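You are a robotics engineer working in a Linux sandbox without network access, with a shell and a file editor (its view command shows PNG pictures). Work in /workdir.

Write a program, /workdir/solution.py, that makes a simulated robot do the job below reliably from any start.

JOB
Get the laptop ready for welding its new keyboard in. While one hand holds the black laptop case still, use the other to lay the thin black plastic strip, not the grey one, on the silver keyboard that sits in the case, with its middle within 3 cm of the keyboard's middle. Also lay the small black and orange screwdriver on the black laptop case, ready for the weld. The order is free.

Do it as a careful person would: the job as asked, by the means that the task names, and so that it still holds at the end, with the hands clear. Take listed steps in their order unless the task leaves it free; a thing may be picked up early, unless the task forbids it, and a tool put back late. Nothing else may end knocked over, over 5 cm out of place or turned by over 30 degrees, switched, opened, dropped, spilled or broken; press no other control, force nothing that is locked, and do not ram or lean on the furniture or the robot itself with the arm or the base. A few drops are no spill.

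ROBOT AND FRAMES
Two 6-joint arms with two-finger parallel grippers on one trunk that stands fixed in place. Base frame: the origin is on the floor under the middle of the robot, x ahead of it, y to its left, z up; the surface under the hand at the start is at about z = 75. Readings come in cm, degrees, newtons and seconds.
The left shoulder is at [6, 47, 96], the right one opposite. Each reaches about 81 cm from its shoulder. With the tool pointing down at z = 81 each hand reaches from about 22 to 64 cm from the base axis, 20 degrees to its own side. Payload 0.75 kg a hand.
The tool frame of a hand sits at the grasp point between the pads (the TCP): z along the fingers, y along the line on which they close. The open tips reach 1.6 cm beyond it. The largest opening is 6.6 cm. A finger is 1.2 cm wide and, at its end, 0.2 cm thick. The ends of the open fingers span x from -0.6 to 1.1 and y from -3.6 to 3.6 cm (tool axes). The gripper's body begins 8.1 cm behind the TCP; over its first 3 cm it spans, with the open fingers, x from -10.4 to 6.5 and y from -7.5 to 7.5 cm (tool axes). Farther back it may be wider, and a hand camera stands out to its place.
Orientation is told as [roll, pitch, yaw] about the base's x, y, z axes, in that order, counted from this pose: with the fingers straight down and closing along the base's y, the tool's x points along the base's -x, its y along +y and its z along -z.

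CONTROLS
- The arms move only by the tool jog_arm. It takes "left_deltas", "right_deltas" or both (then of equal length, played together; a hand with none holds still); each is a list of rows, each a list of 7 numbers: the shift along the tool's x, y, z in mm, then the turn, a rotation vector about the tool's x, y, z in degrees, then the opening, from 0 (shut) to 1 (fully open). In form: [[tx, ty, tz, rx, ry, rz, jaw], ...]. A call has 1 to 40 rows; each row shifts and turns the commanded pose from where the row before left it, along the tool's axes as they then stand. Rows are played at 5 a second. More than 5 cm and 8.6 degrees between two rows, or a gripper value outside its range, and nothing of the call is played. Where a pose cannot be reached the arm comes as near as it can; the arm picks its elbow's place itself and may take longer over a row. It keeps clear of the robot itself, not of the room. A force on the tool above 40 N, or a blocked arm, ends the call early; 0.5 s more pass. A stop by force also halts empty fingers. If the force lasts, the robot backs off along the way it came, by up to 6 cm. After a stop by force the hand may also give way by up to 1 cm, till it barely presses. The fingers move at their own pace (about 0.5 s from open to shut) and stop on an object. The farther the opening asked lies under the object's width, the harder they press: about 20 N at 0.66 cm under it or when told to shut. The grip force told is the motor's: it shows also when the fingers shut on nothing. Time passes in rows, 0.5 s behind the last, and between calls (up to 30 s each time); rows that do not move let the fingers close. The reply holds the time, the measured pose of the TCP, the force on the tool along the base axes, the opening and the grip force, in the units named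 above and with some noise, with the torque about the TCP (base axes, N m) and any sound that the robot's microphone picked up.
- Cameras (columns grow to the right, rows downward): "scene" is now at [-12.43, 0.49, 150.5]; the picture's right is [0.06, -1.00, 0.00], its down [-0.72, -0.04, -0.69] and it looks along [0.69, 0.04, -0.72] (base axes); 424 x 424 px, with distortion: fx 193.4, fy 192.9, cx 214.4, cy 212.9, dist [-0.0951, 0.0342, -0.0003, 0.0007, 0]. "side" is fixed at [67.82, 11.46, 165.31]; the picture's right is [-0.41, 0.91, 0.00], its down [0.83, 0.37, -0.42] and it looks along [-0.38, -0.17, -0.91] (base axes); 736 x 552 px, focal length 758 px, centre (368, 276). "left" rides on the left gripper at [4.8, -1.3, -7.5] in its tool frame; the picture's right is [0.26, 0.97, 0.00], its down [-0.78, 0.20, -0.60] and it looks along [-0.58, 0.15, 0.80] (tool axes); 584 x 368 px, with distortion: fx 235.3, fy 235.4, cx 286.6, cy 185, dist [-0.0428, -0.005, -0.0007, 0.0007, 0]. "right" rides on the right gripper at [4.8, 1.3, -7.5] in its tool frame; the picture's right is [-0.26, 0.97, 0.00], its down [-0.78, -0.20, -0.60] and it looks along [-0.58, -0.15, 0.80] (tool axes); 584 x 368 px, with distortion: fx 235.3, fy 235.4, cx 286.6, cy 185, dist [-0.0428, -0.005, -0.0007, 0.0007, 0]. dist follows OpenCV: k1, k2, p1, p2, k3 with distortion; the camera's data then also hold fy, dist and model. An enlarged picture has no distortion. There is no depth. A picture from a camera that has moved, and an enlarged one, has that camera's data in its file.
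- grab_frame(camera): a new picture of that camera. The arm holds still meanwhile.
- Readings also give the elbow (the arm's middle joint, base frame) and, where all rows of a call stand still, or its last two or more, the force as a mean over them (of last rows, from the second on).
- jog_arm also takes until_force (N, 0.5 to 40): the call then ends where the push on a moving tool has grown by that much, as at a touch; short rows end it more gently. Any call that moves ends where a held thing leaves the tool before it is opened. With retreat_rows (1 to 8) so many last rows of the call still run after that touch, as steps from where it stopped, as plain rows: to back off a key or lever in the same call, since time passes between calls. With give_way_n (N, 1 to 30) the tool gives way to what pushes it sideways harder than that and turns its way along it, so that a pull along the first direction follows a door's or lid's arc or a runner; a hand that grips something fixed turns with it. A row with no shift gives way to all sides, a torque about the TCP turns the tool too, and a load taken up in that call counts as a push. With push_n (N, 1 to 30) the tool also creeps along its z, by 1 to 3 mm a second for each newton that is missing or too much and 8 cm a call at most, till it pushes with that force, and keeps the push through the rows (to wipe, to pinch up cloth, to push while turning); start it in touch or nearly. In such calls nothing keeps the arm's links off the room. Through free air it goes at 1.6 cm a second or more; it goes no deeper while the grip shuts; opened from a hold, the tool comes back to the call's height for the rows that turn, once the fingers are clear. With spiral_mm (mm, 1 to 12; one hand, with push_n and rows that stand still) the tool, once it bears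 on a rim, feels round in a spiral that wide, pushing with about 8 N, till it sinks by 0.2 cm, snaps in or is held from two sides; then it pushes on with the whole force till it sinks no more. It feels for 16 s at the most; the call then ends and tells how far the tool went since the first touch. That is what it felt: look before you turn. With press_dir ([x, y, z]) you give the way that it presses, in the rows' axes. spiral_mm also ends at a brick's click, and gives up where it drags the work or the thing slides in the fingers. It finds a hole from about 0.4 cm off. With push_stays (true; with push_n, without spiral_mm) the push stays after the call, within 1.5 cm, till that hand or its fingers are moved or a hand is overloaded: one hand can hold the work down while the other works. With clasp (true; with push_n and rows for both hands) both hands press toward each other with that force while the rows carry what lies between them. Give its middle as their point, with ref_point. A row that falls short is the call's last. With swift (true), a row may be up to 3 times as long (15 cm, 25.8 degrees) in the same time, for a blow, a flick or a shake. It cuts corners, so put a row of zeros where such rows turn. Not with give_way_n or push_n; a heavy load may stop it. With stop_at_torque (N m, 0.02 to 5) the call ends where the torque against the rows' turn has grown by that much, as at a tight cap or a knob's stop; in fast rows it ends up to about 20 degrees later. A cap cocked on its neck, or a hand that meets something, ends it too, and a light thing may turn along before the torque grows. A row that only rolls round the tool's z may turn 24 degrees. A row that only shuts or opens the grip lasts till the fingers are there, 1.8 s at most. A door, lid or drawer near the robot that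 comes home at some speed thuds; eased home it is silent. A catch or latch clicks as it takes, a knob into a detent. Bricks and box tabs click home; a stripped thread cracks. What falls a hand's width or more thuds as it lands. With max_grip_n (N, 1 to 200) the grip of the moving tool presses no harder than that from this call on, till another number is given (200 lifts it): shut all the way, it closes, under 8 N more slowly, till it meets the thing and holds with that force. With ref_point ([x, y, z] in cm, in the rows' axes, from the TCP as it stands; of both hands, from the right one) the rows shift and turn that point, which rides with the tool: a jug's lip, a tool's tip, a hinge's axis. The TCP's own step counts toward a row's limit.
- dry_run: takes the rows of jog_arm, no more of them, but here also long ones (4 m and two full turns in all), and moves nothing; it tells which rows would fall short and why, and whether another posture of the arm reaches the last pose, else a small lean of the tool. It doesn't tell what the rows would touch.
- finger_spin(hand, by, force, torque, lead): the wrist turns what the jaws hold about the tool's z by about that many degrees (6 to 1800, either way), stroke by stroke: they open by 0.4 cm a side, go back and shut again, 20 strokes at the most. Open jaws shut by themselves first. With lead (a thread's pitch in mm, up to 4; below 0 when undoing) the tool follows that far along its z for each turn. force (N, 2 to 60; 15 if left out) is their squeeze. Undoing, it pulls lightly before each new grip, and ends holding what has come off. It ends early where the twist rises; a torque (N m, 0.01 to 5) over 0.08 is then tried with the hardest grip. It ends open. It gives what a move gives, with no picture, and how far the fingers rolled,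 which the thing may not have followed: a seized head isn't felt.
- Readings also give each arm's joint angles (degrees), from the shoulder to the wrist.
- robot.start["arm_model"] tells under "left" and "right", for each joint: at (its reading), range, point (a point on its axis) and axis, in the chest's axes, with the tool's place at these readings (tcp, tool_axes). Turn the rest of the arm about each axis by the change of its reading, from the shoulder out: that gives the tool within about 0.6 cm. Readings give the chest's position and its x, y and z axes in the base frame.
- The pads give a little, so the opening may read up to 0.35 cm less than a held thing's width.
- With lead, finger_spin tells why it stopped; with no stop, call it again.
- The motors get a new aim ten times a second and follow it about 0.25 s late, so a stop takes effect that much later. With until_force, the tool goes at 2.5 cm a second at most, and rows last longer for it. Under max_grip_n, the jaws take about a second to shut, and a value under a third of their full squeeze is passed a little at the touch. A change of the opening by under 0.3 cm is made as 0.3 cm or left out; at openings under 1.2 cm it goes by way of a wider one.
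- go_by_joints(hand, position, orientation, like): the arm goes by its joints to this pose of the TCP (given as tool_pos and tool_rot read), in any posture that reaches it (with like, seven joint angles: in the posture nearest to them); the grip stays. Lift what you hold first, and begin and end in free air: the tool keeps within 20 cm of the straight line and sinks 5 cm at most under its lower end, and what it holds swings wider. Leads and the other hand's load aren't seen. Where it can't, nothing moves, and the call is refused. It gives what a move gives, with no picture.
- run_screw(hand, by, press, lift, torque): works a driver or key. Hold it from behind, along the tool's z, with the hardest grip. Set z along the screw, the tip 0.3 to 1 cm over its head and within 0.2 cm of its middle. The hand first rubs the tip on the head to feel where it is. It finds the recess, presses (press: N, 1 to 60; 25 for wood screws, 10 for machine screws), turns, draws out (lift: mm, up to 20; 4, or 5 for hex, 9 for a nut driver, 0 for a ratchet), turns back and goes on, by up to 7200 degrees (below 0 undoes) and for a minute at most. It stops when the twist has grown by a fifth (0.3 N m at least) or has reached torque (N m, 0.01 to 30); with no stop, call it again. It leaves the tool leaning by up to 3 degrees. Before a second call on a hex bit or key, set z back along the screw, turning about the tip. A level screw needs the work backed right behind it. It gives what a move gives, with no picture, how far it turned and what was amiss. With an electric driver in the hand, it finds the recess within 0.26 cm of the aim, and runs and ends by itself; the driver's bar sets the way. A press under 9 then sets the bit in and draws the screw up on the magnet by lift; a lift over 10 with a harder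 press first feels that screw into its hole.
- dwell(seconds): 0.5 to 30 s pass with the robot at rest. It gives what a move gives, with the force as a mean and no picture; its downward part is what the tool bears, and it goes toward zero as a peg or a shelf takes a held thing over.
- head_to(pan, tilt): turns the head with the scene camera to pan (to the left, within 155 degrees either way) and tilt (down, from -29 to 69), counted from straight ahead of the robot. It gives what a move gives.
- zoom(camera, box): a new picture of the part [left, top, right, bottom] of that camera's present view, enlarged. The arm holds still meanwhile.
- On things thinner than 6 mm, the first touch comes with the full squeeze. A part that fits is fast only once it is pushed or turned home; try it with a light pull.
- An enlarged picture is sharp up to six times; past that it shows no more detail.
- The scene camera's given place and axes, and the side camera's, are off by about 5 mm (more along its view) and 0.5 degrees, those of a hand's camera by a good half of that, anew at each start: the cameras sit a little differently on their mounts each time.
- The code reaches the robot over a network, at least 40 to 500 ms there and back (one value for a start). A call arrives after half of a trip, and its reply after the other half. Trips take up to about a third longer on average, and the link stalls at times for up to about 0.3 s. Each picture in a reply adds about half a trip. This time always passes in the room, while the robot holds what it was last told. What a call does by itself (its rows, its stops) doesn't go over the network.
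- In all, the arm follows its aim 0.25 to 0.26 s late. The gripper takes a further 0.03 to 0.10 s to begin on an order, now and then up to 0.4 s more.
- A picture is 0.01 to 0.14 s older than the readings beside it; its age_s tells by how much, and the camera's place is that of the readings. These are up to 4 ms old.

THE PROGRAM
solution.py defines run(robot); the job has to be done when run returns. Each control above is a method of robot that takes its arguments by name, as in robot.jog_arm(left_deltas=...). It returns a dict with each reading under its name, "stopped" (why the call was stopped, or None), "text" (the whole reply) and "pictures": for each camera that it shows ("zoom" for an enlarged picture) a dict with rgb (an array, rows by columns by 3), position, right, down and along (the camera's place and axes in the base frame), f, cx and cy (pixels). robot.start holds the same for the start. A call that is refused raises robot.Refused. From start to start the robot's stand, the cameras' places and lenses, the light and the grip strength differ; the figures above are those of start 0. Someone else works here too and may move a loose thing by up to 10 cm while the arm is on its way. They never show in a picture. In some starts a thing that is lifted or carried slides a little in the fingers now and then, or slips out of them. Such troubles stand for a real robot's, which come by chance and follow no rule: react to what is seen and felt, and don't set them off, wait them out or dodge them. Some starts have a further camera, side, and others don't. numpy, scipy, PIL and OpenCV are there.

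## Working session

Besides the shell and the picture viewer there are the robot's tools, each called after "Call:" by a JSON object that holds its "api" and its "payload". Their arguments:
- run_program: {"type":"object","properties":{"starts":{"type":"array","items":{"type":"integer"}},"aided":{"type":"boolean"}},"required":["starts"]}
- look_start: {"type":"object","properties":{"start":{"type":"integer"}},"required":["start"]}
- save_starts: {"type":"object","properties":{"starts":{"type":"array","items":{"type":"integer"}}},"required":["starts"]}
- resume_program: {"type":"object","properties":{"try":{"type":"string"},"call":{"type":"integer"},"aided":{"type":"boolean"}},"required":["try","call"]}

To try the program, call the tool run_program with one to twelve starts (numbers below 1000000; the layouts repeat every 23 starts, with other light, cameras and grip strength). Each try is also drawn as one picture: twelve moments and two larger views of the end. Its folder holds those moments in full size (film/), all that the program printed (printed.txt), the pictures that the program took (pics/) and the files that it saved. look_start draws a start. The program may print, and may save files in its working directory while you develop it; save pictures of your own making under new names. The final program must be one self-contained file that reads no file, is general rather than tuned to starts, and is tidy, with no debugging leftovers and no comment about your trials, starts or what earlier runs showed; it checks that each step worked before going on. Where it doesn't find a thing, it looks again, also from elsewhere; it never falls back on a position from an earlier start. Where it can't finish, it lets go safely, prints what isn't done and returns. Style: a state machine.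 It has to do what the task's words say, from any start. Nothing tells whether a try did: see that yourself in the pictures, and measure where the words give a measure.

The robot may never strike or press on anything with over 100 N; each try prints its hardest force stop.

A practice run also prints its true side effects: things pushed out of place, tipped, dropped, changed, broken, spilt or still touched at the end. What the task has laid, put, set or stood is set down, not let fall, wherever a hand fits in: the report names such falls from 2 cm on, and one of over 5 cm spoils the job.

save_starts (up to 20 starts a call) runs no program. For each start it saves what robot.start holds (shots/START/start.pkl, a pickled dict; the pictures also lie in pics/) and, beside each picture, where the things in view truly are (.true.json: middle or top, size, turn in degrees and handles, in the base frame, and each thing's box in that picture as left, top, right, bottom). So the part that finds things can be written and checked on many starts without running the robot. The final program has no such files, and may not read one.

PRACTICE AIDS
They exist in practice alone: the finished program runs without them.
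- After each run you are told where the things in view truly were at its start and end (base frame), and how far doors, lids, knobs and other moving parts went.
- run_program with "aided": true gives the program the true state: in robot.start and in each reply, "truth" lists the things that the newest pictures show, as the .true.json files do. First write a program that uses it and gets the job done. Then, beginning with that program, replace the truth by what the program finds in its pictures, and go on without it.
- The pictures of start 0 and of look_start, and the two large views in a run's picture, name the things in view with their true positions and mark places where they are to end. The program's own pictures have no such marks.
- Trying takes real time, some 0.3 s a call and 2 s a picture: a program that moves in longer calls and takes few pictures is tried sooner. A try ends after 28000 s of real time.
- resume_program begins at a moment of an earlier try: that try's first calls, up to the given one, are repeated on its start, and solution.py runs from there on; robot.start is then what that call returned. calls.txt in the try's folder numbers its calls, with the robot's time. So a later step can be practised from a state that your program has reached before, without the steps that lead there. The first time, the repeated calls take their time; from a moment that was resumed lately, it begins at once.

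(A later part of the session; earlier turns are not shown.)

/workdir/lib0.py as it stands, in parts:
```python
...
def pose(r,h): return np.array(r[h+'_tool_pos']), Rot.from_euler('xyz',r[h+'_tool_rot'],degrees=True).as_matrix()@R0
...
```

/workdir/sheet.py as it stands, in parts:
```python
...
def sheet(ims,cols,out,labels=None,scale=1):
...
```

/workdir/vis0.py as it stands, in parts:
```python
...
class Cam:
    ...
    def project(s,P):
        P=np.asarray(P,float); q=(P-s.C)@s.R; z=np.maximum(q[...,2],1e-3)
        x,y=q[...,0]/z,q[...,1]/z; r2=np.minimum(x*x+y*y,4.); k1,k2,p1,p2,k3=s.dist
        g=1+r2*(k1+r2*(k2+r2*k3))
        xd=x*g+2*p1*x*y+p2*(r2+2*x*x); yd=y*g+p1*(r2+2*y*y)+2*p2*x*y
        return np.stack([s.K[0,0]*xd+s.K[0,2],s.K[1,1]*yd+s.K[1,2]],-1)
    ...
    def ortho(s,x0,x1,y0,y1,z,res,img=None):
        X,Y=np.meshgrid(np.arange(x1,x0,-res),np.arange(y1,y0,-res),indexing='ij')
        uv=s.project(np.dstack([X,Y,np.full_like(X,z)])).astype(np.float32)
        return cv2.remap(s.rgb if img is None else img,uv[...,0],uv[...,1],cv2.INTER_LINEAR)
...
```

View /workdir/v/a.png

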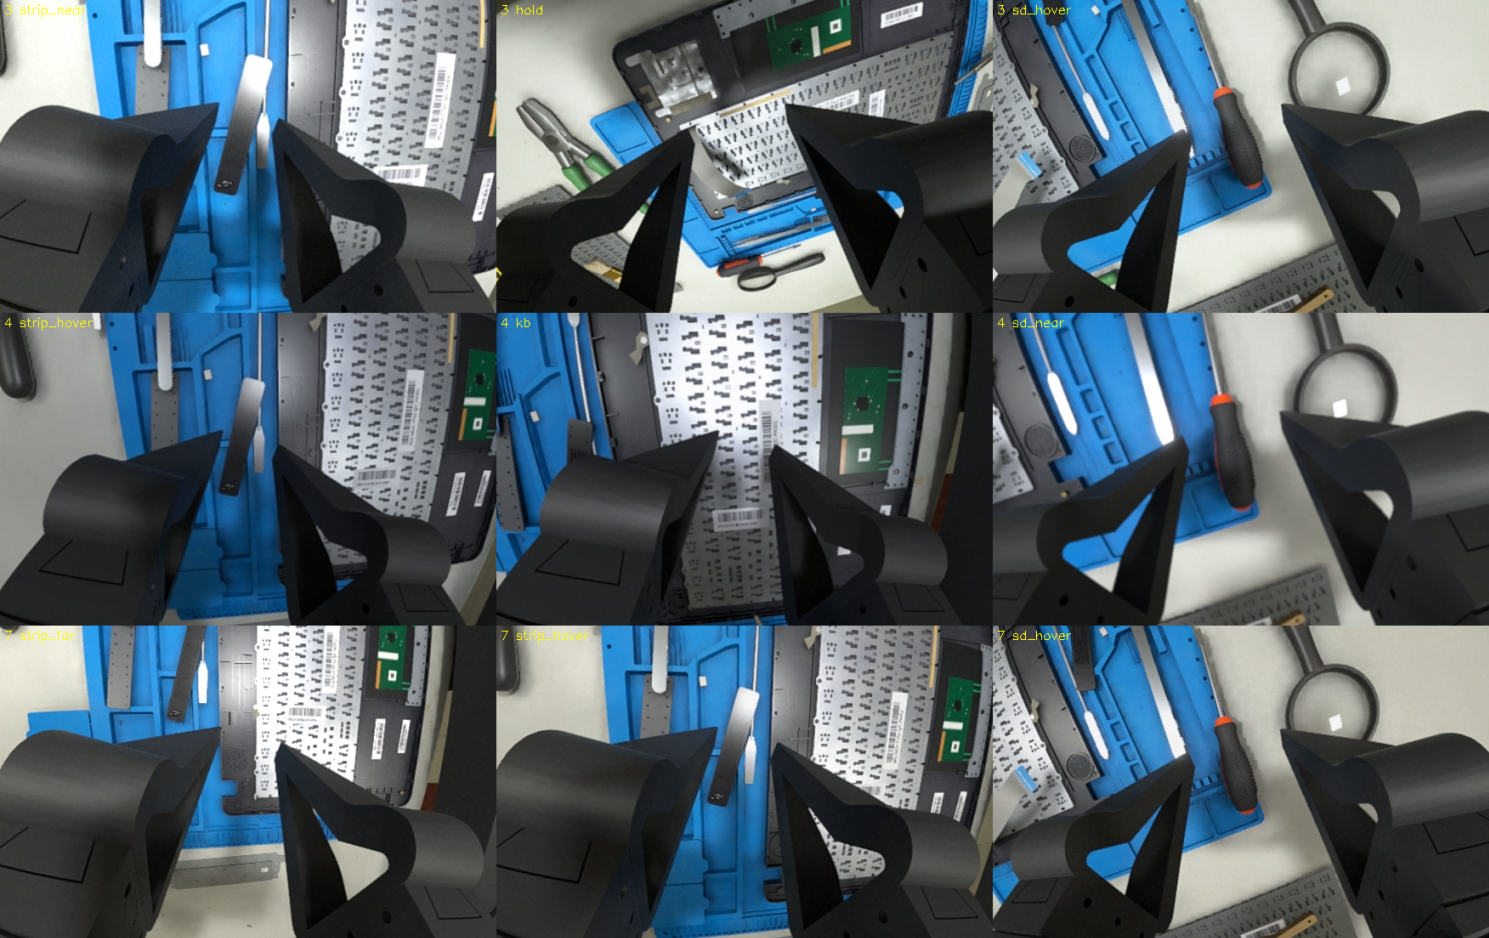

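```bash
cd /workdir && ls && cat lib0.py vis0.py kin0.py
```

```text
an1.py
exp.py
kin0.py
lib0.py
pics
runs
sheet.py
shots
solution.py
start0
util_truth.py
v
vis0.py
import numpy as np, time, pickle
from scipy.spatial.transform import Rotation as Rot
R0=np.diag([-1.,1,-1])
LOG=[]
def pose(r,h): return np.array(r[h+'_tool_pos']), Rot.from_euler('xyz',r[h+'_tool_rot'],degrees=True).as_matrix()@R0
def orient(yaw,pitch=0,roll=0):
    # pitch>0: fingers point towards heading yaw
    return Rot.from_euler('xyz',[roll,-pitch,yaw],degrees=True).as_matrix()@R0
def thing(r,n):
    for t in r['truth']:
        if t['name']==n: return t
class Bot:
    def __init__(s,robot):
        s.robot=robot; s.r=robot.start; s.jaw={'left':1.,'right':1.}
    def brief(s,h,tag=''):
        r=s.r
        print(f"{tag} t={r['time']} {h} p={r[h+'_tool_pos']} rot={r[h+'_tool_rot']} F={r[h+'_ft_force']} mF={r.get(h+'_mean force')} w={r[h+'_grip_width']} g={r[h+'_grasp_force']} q={r[h+'_joint angles']} stop={r['stopped']}")
    def rows(s,h,p1,R1,step=3.,astep=7.):
        p,R=pose(s.r,h); rv=Rot.from_matrix(R.T@R1).as_rotvec(degrees=True)
        n=int(max(1,np.ceil(np.linalg.norm(p1-p)/step),np.ceil(np.linalg.norm(rv)/astep)))
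        out=[]; dR=Rot.from_rotvec(rv/n,degrees=True).as_matrix()
        for i in range(n):
            out.append([*map(float,R.T@(p1-p)/n*10),*map(float,rv/n),s.jaw[h]]); R=R@dR
        return out
    def jog(s,h,rows,**kw):
        for i in range(0,len(rows),40):
            s.r=s.robot.jog_arm(**{h+'_deltas':rows[i:i+40]},**kw)
            if s.r['stopped']: break
        return s.r
    def move(s,h,p1,R1,n=1,step=3.,**kw):
        for i in range(n):
            s.jog(h,s.rows(h,np.array(p1,float),R1,step),**kw)
            s.brief(h,'move')
    def snap(s,cam,tag,box=None):
        r=s.robot.grab_frame(camera=cam) if box is None else s.robot.zoom(camera=cam,box=box)
        pic=r['pictures'][cam if box is None else 'zoom']
        LOG.append(dict(tag=tag,cam=cam,box=box,pic=pic,truth=r.get('truth'),read={k:v for k,v in s.r.items() if k not in('pictures','truth','text')}))
        return r
def save():
    pickle.dump(LOG,open('log.pkl','wb'))
import numpy as np, cv2
from scipy.spatial.transform import Rotation as Rot
from scipy.optimize import least_squares
class Cam:
    def __init__(s,pic):
        s.rgb=np.ascontiguousarray(pic['rgb']); s.C=np.array(pic['position'],float)
        R=np.array([pic['right'],pic['down'],pic['along']],float).T
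        u,_,vt=np.linalg.svd(R); s.R=u@vt
        s.K=np.array([[pic['f'],0,pic['cx']],[0,pic.get('fy',pic['f']),pic['cy']],[0,0,1.]])
        s.dist=np.array(pic.get('dist',np.zeros(5)),float)
    def project(s,P):
        P=np.asarray(P,float); q=(P-s.C)@s.R; z=np.maximum(q[...,2],1e-3)
        x,y=q[...,0]/z,q[...,1]/z; r2=np.minimum(x*x+y*y,4.); k1,k2,p1,p2,k3=s.dist
        g=1+r2*(k1+r2*(k2+r2*k3))
        xd=x*g+2*p1*x*y+p2*(r2+2*x*x); yd=y*g+p1*(r2+2*y*y)+2*p2*x*y
        return np.stack([s.K[0,0]*xd+s.K[0,2],s.K[1,1]*yd+s.K[1,2]],-1)
    def bearings(s,uv):
        n=cv2.undistortPointsIter(np.asarray(uv,float).reshape(-1,1,2),s.K,s.dist,None,None,(3,20,1e-9)).reshape(-1,2)
        d=np.c_[n,np.ones(len(n))]; return d/np.linalg.norm(d,axis=1,keepdims=True)
    def onplane(s,uv,z):
        d=s.bearings(uv)@s.R.T; return s.C+d*((z-s.C[2])/d[:,2])[:,None]
    def ortho(s,x0,x1,y0,y1,z,res,img=None):
        X,Y=np.meshgrid(np.arange(x1,x0,-res),np.arange(y1,y0,-res),indexing='ij')
        uv=s.project(np.dstack([X,Y,np.full_like(X,z)])).astype(np.float32)
        return cv2.remap(s.rgb if img is None else img,uv[...,0],uv[...,1],cv2.INTER_LINEAR)
def lines(c,minlen=18):
    g=c.rgb.astype(np.float32); 
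    out=[]
    for ch in (g[...,2],):
        im=(255*(ch/255)**0.6).astype(np.uint8)
        L=cv2.createLineSegmentDetector(cv2.LSD_REFINE_STD).detect(im)[0].reshape(-1,4)
        out.append(L)
    L=np.vstack(out); ln=np.hypot(L[:,0]-L[:,2],L[:,1]-L[:,3]); L=L[ln>minlen]; ln=ln[ln>minlen]
    return L,ln
def manhattan(c,yaw0=0,draw=None):
    L,ln=lines(c)
    a=c.bearings(L[:,:2])@c.R.T; b=c.bearings(L[:,2:])@c.R.T
    m=a+b; m/=np.linalg.norm(m,axis=1,keepdims=True)
    ok=m[:,2]<-0.3; L,ln,a,b,m=L[ok],ln[ok],a[ok],b[ok],m[ok]
    def res(w):
        E=Rot.from_rotvec(w,degrees=True).as_matrix()
        r=[]
        for d in (E[0],E[1]):
            n=np.cross(m,d); n/=np.linalg.norm(n,axis=1,keepdims=True)
            r.append(((a-b)*n).sum(1)/2*c.K[0,0])
        r=np.array(r); k=np.abs(r).argmin(0); return r[k,np.arange(len(k))],k
    best=None
    rng=np.random.default_rng(0)
    W=rng.uniform(-8,8,(1500,3))
    sc=[ (ln*np.exp(-(res(w)[0]/(0.4+0.008*ln))**2/2)).sum() for w in W]
    w=W[int(np.argmax(sc))]
    for s in (0.6,0.4,0.25):
        sol=least_squares(lambda w:res(w)[0]/s,w,loss='arctan'); w=sol.x
    r,k=res(w); inl=np.abs(r)<0.5
    cov=np.linalg.inv(sol.jac.T@sol.jac)
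    if draw is not None:
        for l,kk,i in zip(L,k,inl):
            cv2.line(draw,tuple(map(int,l[:2])),tuple(map(int,l[2:])),((255,0,0),(0,255,0))[kk] if i else (255,0,255),1)
    return w,np.sqrt(np.diag(cov)),[(inl&(k==j)).sum() for j in (0,1)]
class Kin:
    def __init__(s,start,h):
        m=start['arm_model'][h]; use=[i for i,a in enumerate(m['axis']) if np.any(a)]; s.use=use
        A=np.array(start['chest axes']).T; o=np.array(start['chest position'])
        s.q0=np.array(m['at'])[use]; s.rng=np.array(m['range'])[use]
        s.pt=np.array(m['point'])[use]@A.T+o; s.ax=np.array(m['axis'])[use]@A.T; s.ax/=np.linalg.norm(s.ax,axis=1,keepdims=True)
        s.p0=A@m['tcp']+o; s.R0=Rot.from_matrix(A@np.array(m['tool_axes']).T).as_matrix()
    def fk(s,q):
        R=np.eye(3); t=np.zeros(3); P=[];A=[]
        for i in range(6):
            P.append(R@s.pt[i]+t); A.append(R@s.ax[i])
            Q=cv2.Rodrigues(s.ax[i]*np.radians(q[i]-s.q0[i]))[0]
            t=t+R@(s.pt[i]-Q@s.pt[i]); R=R@Q
        p=R@s.p0+t; P=np.array(P);A=np.array(A)
        J=np.vstack([np.cross(A,p-P).T*np.pi/180,A.T])
        return p,R@s.R0,J,P
    def ik(s,p,R,q):
        q=np.array(q,float)
        for i in range(60):
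            a,Ra,J,_=s.fk(q); e=np.r_[p-a,Rot.from_matrix(R@Ra.T).as_rotvec(degrees=True)]
            if np.abs(e).max()<1e-3: return q
            d=np.linalg.solve(J.T@J+1e-5*np.eye(6),J.T@e); q+=d*min(1,15/np.abs(d).max())
        return None
```

```bash
cd /workdir && cat exp.py util_truth.py sheet.py && ls runs runs/008_start0 shots/0 shots/0/pics && cat shots/0/pics/*scene.true.json | head -c 3000
```

```text
import sys
MOV=[]
class Bot2(Bot):
    def __init__(s,robot):
        super().__init__(robot); s.cmd={h:pose(robot.start,h) for h in ('left','right')}
    def to(s,h,p1,R1,step=3.,astep=7.,tag=''):
        p,R=s.cmd[h]; p1=np.array(p1,float); rv=Rot.from_matrix(R.T@R1).as_rotvec(degrees=True)
        n=int(max(1,np.ceil(np.linalg.norm(p1-p)/step),np.ceil(np.linalg.norm(rv)/astep)))
        out=[]; dR=Rot.from_rotvec(rv/n,degrees=True).as_matrix()
        for i in range(n):
            out.append([*map(float,R.T@(p1-p)/n*10),*map(float,rv/n),s.jaw[h]]); R=R@dR
        before=s.r; s.jog(h,out); s.cmd[h]=(p1,R1); s.rec(h,before,tag)
    def rec(s,h,before,tag):
        f=lambda r:{k:v for k,v in r.items() if k not in('pictures',)}
        MOV.append(dict(h=h,cmd=s.cmd[h],before=f(before),after=f(s.r),tag=tag))
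    def gbj(s,h,p,R):
        before=s.r
        s.r=s.robot.go_by_joints(hand=h,position=[float(x) for x in p],orientation=[float(x) for x in Rot.from_matrix(R@R0).as_euler('xyz',degrees=True)])
        s.cmd[h]=(np.array(p,float),R); s.rec(h,before,'gbj')
def zoom_at(b,cam,P,half,tag):
    c=Cam(b.robot.start['pictures'][cam]); u=c.project(np.array(P,float)); h,w=c.rgb.shape[:2]
    hx=half; hy=half*h/w
    u=np.clip(u,[hx,hy],[w-hx,h-hy])
    return b.snap(cam,tag,[int(u[0]-hx),int(u[1]-hy),int(u[0]+hx),int(u[1]+hy)])
def run(robot):
    sys.stdout=open('out.txt','w')
    b=Bot2(robot)
    b.to('left',[28,34,97],orient(0)); b.to('right',[28,-32,97],orient(0))
    r=zoom_at(b,'scene',[43,2,75.6],70,'wide')
    zoom_at(b,'scene',[50,12,75.6],36,'tile'); r2=zoom_at(b,'scene',[50,-10,75.6],36,'tile')
    g=lambda n:np.array((thing(r,n) or thing(r2,n) or thing(robot.start,n))['centre'])
    st,kb,sd=g('black plastic strip'),g('new laptop keyboard'),g('small screwdriver')
    b.jaw['left']=0.45; b.jaw['right']=0.75
    R=orient(74,-25)
    b.to('left',st+[-4,8,12],R); b.snap('left','strip_far')
    b.to('left',st+[0,0.7,7],R); b.snap('left','strip_hover')
    for dz in (6,5,4.5): b.to('left',st+[0,0.7,dz],R,tag='down')
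    b.snap('left','strip_near')
    for dz in (5,6,7): b.to('left',st+[0,0.7,dz],R,tag='up')
    b.to('left',kb+[0,0.7,7],R); b.snap('left','kb')
    for dz in (6,5,4.5): b.to('left',kb+[0,0.7,dz],R,tag='down')
    b.to('left',kb+[0,0.7,10],R)
    b.to('left',[28,34,97],orient(0))
    hp=kb+[-8.8,-9,0]
    b.to('right',hp+[0,0,12],orient(0,0,10)); b.snap('right','hold')
    R=orient(-96,-25,10); hd=sd+[-0.35,-3.3,0.2]
    b.to('right',hd+[-6,-3,12],R); b.snap('right','sd_far')
    b.to('right',hd+[0,0,7],R); b.snap('right','sd_hover')
    b.to('right',hd+[0,0,5],R,tag='down'); b.snap('right','sd_near')
    b.to('right',hd+[-8,-3,12],R)
    b.gbj('right',[28,-32,97],orient(0))
    b.to('right',[28,-32,97],orient(0),tag='aftergbj')
    zoom_at(b,'scene',[43,2,75.6],70,'wide2')
    save(); pickle.dump((MOV,{k:v for k,v in robot.start.items()}),open('mov.pkl','wb')); sys.stdout.flush()
import json,glob,pickle,numpy as np
def truth(s):
    T={}
    for f in glob.glob(f'/workdir/shots/{s}/pics/*.true.json'):
        for t in json.load(open(f))['things']:
            T.setdefault(t['name'],t)
    return T
def start(s): return pickle.load(open(f'/workdir/shots/{s}/start.pkl','rb'))
import sys,glob,pickle,numpy as np,cv2
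def sheet(ims,cols,out,labels=None,scale=1):
    h=max(i.shape[0] for i in ims); w=max(i.shape[1] for i in ims)
    rows=-(-len(ims)//cols); S=np.zeros((rows*h,cols*w,3),np.uint8)
    for k,i in enumerate(ims):
        if i.ndim==2: i=np.dstack([i]*3)
        y,x=k//cols*h,k%cols*w; S[y:y+i.shape[0],x:x+i.shape[1]]=i
        if labels: cv2.putText(S,str(labels[k]),(x+4,y+16),0,0.5,(255,255,0),1)
    if scale!=1: S=cv2.resize(S,None,fx=scale,fy=scale,interpolation=cv2.INTER_AREA)
    cv2.imwrite(out,S[...,::-1])
runs:
003_start0
004_start0
005_start0
006_start0
007_start0
008_start0
008_start1
008_start2
008_start3
008_start4
008_start5
008_start6
008_start7
008_start8
008_start9

runs/008_start0:
calls.txt
film
film.png
log.pkl
mov.pkl
out.txt
pics
printed.txt
solution.py

shots/0:
pics
start.pkl

shots/0/pics:
000_left.json
000_left.png
000_left.true.json
000_right.json
000_right.png
000_right.true.json
000_scene.json
000_scene.png
000_scene.true.json
000_side.json
000_side.png
000_side.true.json
{"time_s": 0.0, "things": [{"name": "black plastic strip", "centre": [52.2, 6.8, 75.7], "size": [9.7, 1.8, 0.2], "yaw": -106.0, "tilt": 0, "foot_top_z": [75.6, 75.8], "box": [201, 220, 220, 227]}, {"name": "laptop top case", "centre": [37.1, 4.0, 75.6], "size": [35.4, 24.0, 0.9], "yaw": -90.0, "tilt": 0, "foot_top_z": [75.2, 76.1], "box": [171, 227, 255, 275]}, {"name": "new laptop keyboard", "centre": [40.2, 4.3, 75.6], "size": [31.0, 13.0, 0.7], "yaw": -90.0, "tilt": 0, "foot_top_z": [75.2, 75.9], "box": [179, 232, 247, 257]}, {"name": "small screwdriver", "centre": [61.1, -9.5, 76.7], "size": [15.8, 2.5, 2.4], "yaw": 84.0, "tilt": 4, "foot_top_z": [75.0, 78.4], "box": [227, 209, 257, 215]}, {"name": "green soldering iron", "centre": [36.1, 30.0, 76.3], "size": [22.6, 2.7, 2.7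], "yaw": -72.0, "tilt": 4, "foot_top_z": [74.2, 78.5], "box": [132, 240, 181, 253]}, {"name": "steel bracket", "centre": [48.5, 29.2, 75.1], "size": [4.0, 15.4, 0.3], "yaw": -90.0, "tilt": 0, "foot_top_z": [75.0, 75.3], "box": [160, 216, 173, 240]}, {"name": "keyboard flat lead", "centre": [36.7, -10.4, 77.8], "moves": "turns", "axis": [-0.02, -1.0, 0.0], "pivot": [34.3, -9.9, 75.8], "now": -0.1, "shut_open": [-25.0, 150.0], "box": [243, 241, 249, 255]}, {"name": "keyboard flat lead end", "centre": [42.0, -8.6, 78.3], "moves": "turns", "axis": [0.42, -0.91, 0.0], "pivot": [39.3, -9.8, 78.6], "now": -0.0, "shut_open": [-25.0, 150.0], "box": [237, 235, 247, 243]}, {"name": "first parts box lid", "centre": [58.0, 21.1, 75.9], "handles": [[54.6, 21.0, 75.9]], "moves": "turns", "axis": [0.0, 1.0, 0.0], "pivot": [61.6, 21.0, 75.9], "now": -0.0, "shut_open": [0.0, 186.0], "box": [180, 209, 190, 219]}, {"name": "second parts box lid", "centre": [58.0, 16.6, 75.9], "handles": [[54.6, 17.0, 75.9]], "moves": "turns", "axis": [0.0, 1.0, 0.0], "pivot": [61.6, 17.0, 75.9], "now": -0.0, "shut_open": [0.0, 186.0], "box": [188, 209, 198, 219]}, {"name": "pliers", "centre": [34.9, -22.2, 75.8], "size": [17.3, 4.0, 1.6], "yaw": -178.0, "tilt": 1, "foot_top_z": [74.8, 76.7], "handles": [[38.9, -22.9, 75.7]], "box": [265, 239, 281, 274]}, {"name": "silicone repair mat", "centre": [45.7, 3.3, 75.4], "size": [45.4, 31.6, 0.8], "yaw": -90.0, "tilt": 0, "foot_top_z": [75.0, 75.8], "box": [164, 209, 267, 266]}, {"name": "soldering iron stand", "centre": [63.0, 31.1, 79.7], "size": [7.2, 14.3, 9.4], "yaw": -117.0, "tilt": 0, "foot_top_z": [75.0, 84.4], "box": [156, 198, 180, 214]}, {"name": "grey plastic strip", "centre": [58.2, 5.8, 75.6], "size": [9.1, 2.2, 0.2], "yaw": -97.0, "tilt": 4, "foot_top_z":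 [75.2, 76.1], "box": [205, 212, 221, 218]}, {"name": "steel pry tool", "centre": [50.4, 0.6, 75.4], "size": [18.3, 0.8, 0.3], "yaw": -92.0, "tilt": 0, "foot_top_z": [75.2, 75.5], "box": [205, 225, 240, 229]}, {"name": "third parts box lid", "centre": [65.0, 12.5, 75.5], "handles": [[68.5, 12.8, 75.1]], "moves": "turns", "axis": [0.0, 1.0, 0.0], "pivot": [61.6, 12.8, 75.9], "now": 185.6, "shut_open":
```

View /workdir/start0/pics/000_side.png

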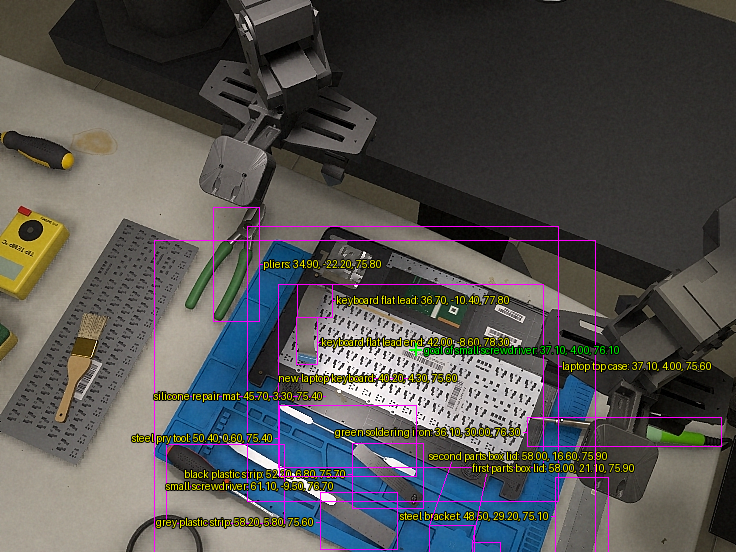

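```bash
cd /workdir && cat > a2.py <<'E'
import pickle,numpy as np,cv2
from vis0 import *
from sheet import sheet
ims=[];lab=[]
for s in (0,1,2,3,7,9):
    L=pickle.load(open(f'runs/008_start{s}/log.pkl','rb'))
    e=[x for x in L if x['tag']=='wide'][0]
    c=Cam(e['pic']); ims.append(c.ortho(18,78,-32,38,75.7,0.15)); lab.append(s)
sheet(ims,3,'v/a.png',lab)
E
python a2.py
```

```text
(no output)
```

View /workdir/v/a.png

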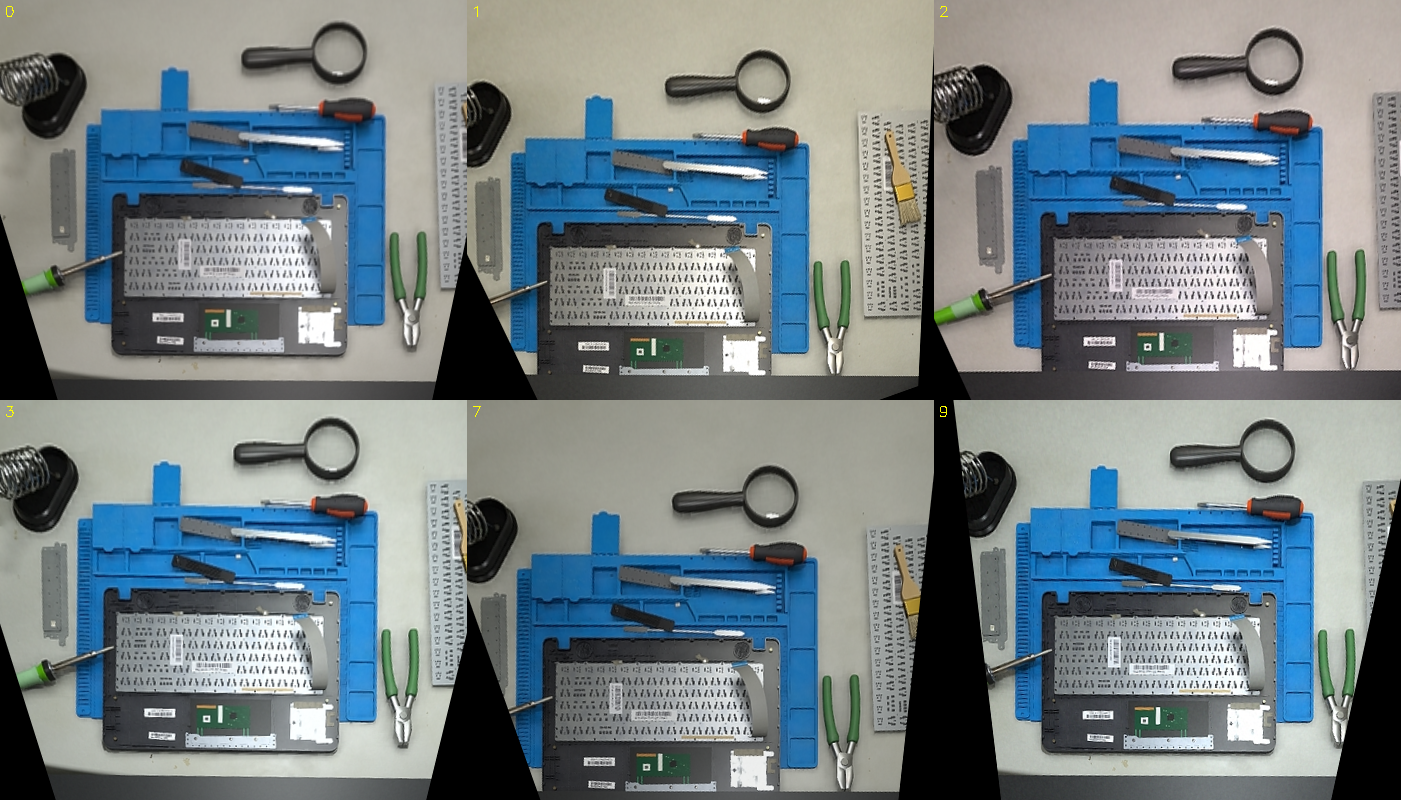

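```bash
cd /workdir && cat > a2.py <<'E'
import pickle,numpy as np,cv2
from vis0 import *
from sheet import sheet
ims=[];lab=[]
for s in (0,4,7):
    L=pickle.load(open(f'runs/008_start{s}/log.pkl','rb'))
    for t in ('strip_hover','strip_near','sd_hover'):
        e=[x for x in L if x['tag']==t][0]
        ims.append(e['pic']['rgb']); lab.append(f'{s} {t}')
sheet(ims,3,'v/a.png',lab,0.85)
E
python a2.py
```

```text
(no output)
```

View /workdir/v/a.png

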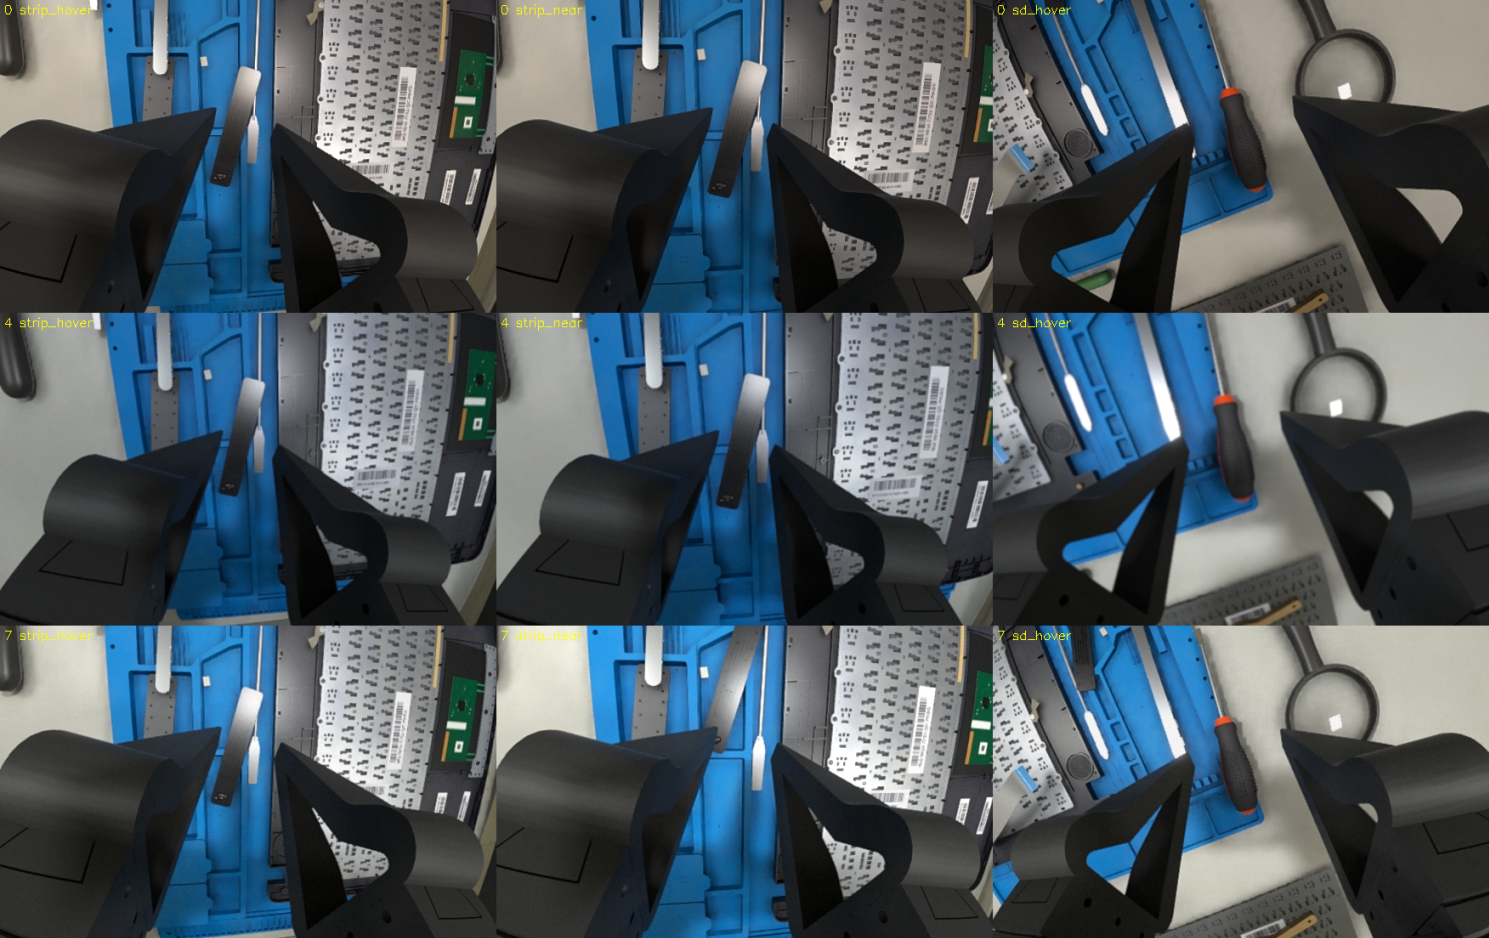

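```bash
cd /workdir && cat > a2.py <<'E'
import pickle,numpy as np,cv2
from vis0 import *
from lib0 import pose
from sheet import sheet
ims=[];lab=[]
for s in (0,2,4,5,7):
    L=pickle.load(open(f'runs/008_start{s}/log.pkl','rb'))
    for t,h in (('strip_near','left'),('kb','left'),('sd_hover','right')):
        e=[x for x in L if x['tag']==t][0]
        c=Cam(e['pic']); p,R=pose(e['read'],h); w=e['read'][h+'_grip_width']
        # rectified on the tool plane z=1.6
        X,Y=np.meshgrid(np.arange(-2,2.5,0.02),np.arange(-4.5,4.5,0.02),indexing='ij')
        P=np.dstack([X,Y,np.full_like(X,1.6)])@R.T+p
        uv=c.project(P).astype(np.float32)
        im=cv2.remap(c.rgb,uv[...,0],uv[...,1],cv2.INTER_CUBIC); im=(255*(im/255)**0.6).astype(np.uint8)
        for x in (-0.55,0.55):
            for y in (-w/2,w/2): cv2.circle(im,(int((y+4.5)/.02),int((x+2)/.02)),2,(255,0,0),-1)
        ims.append(im); lab.append(f'{s} {t} {w}')
sheet(ims,3,'v/a.png',lab)
E
python a2.py
```

```text
(no output)
```

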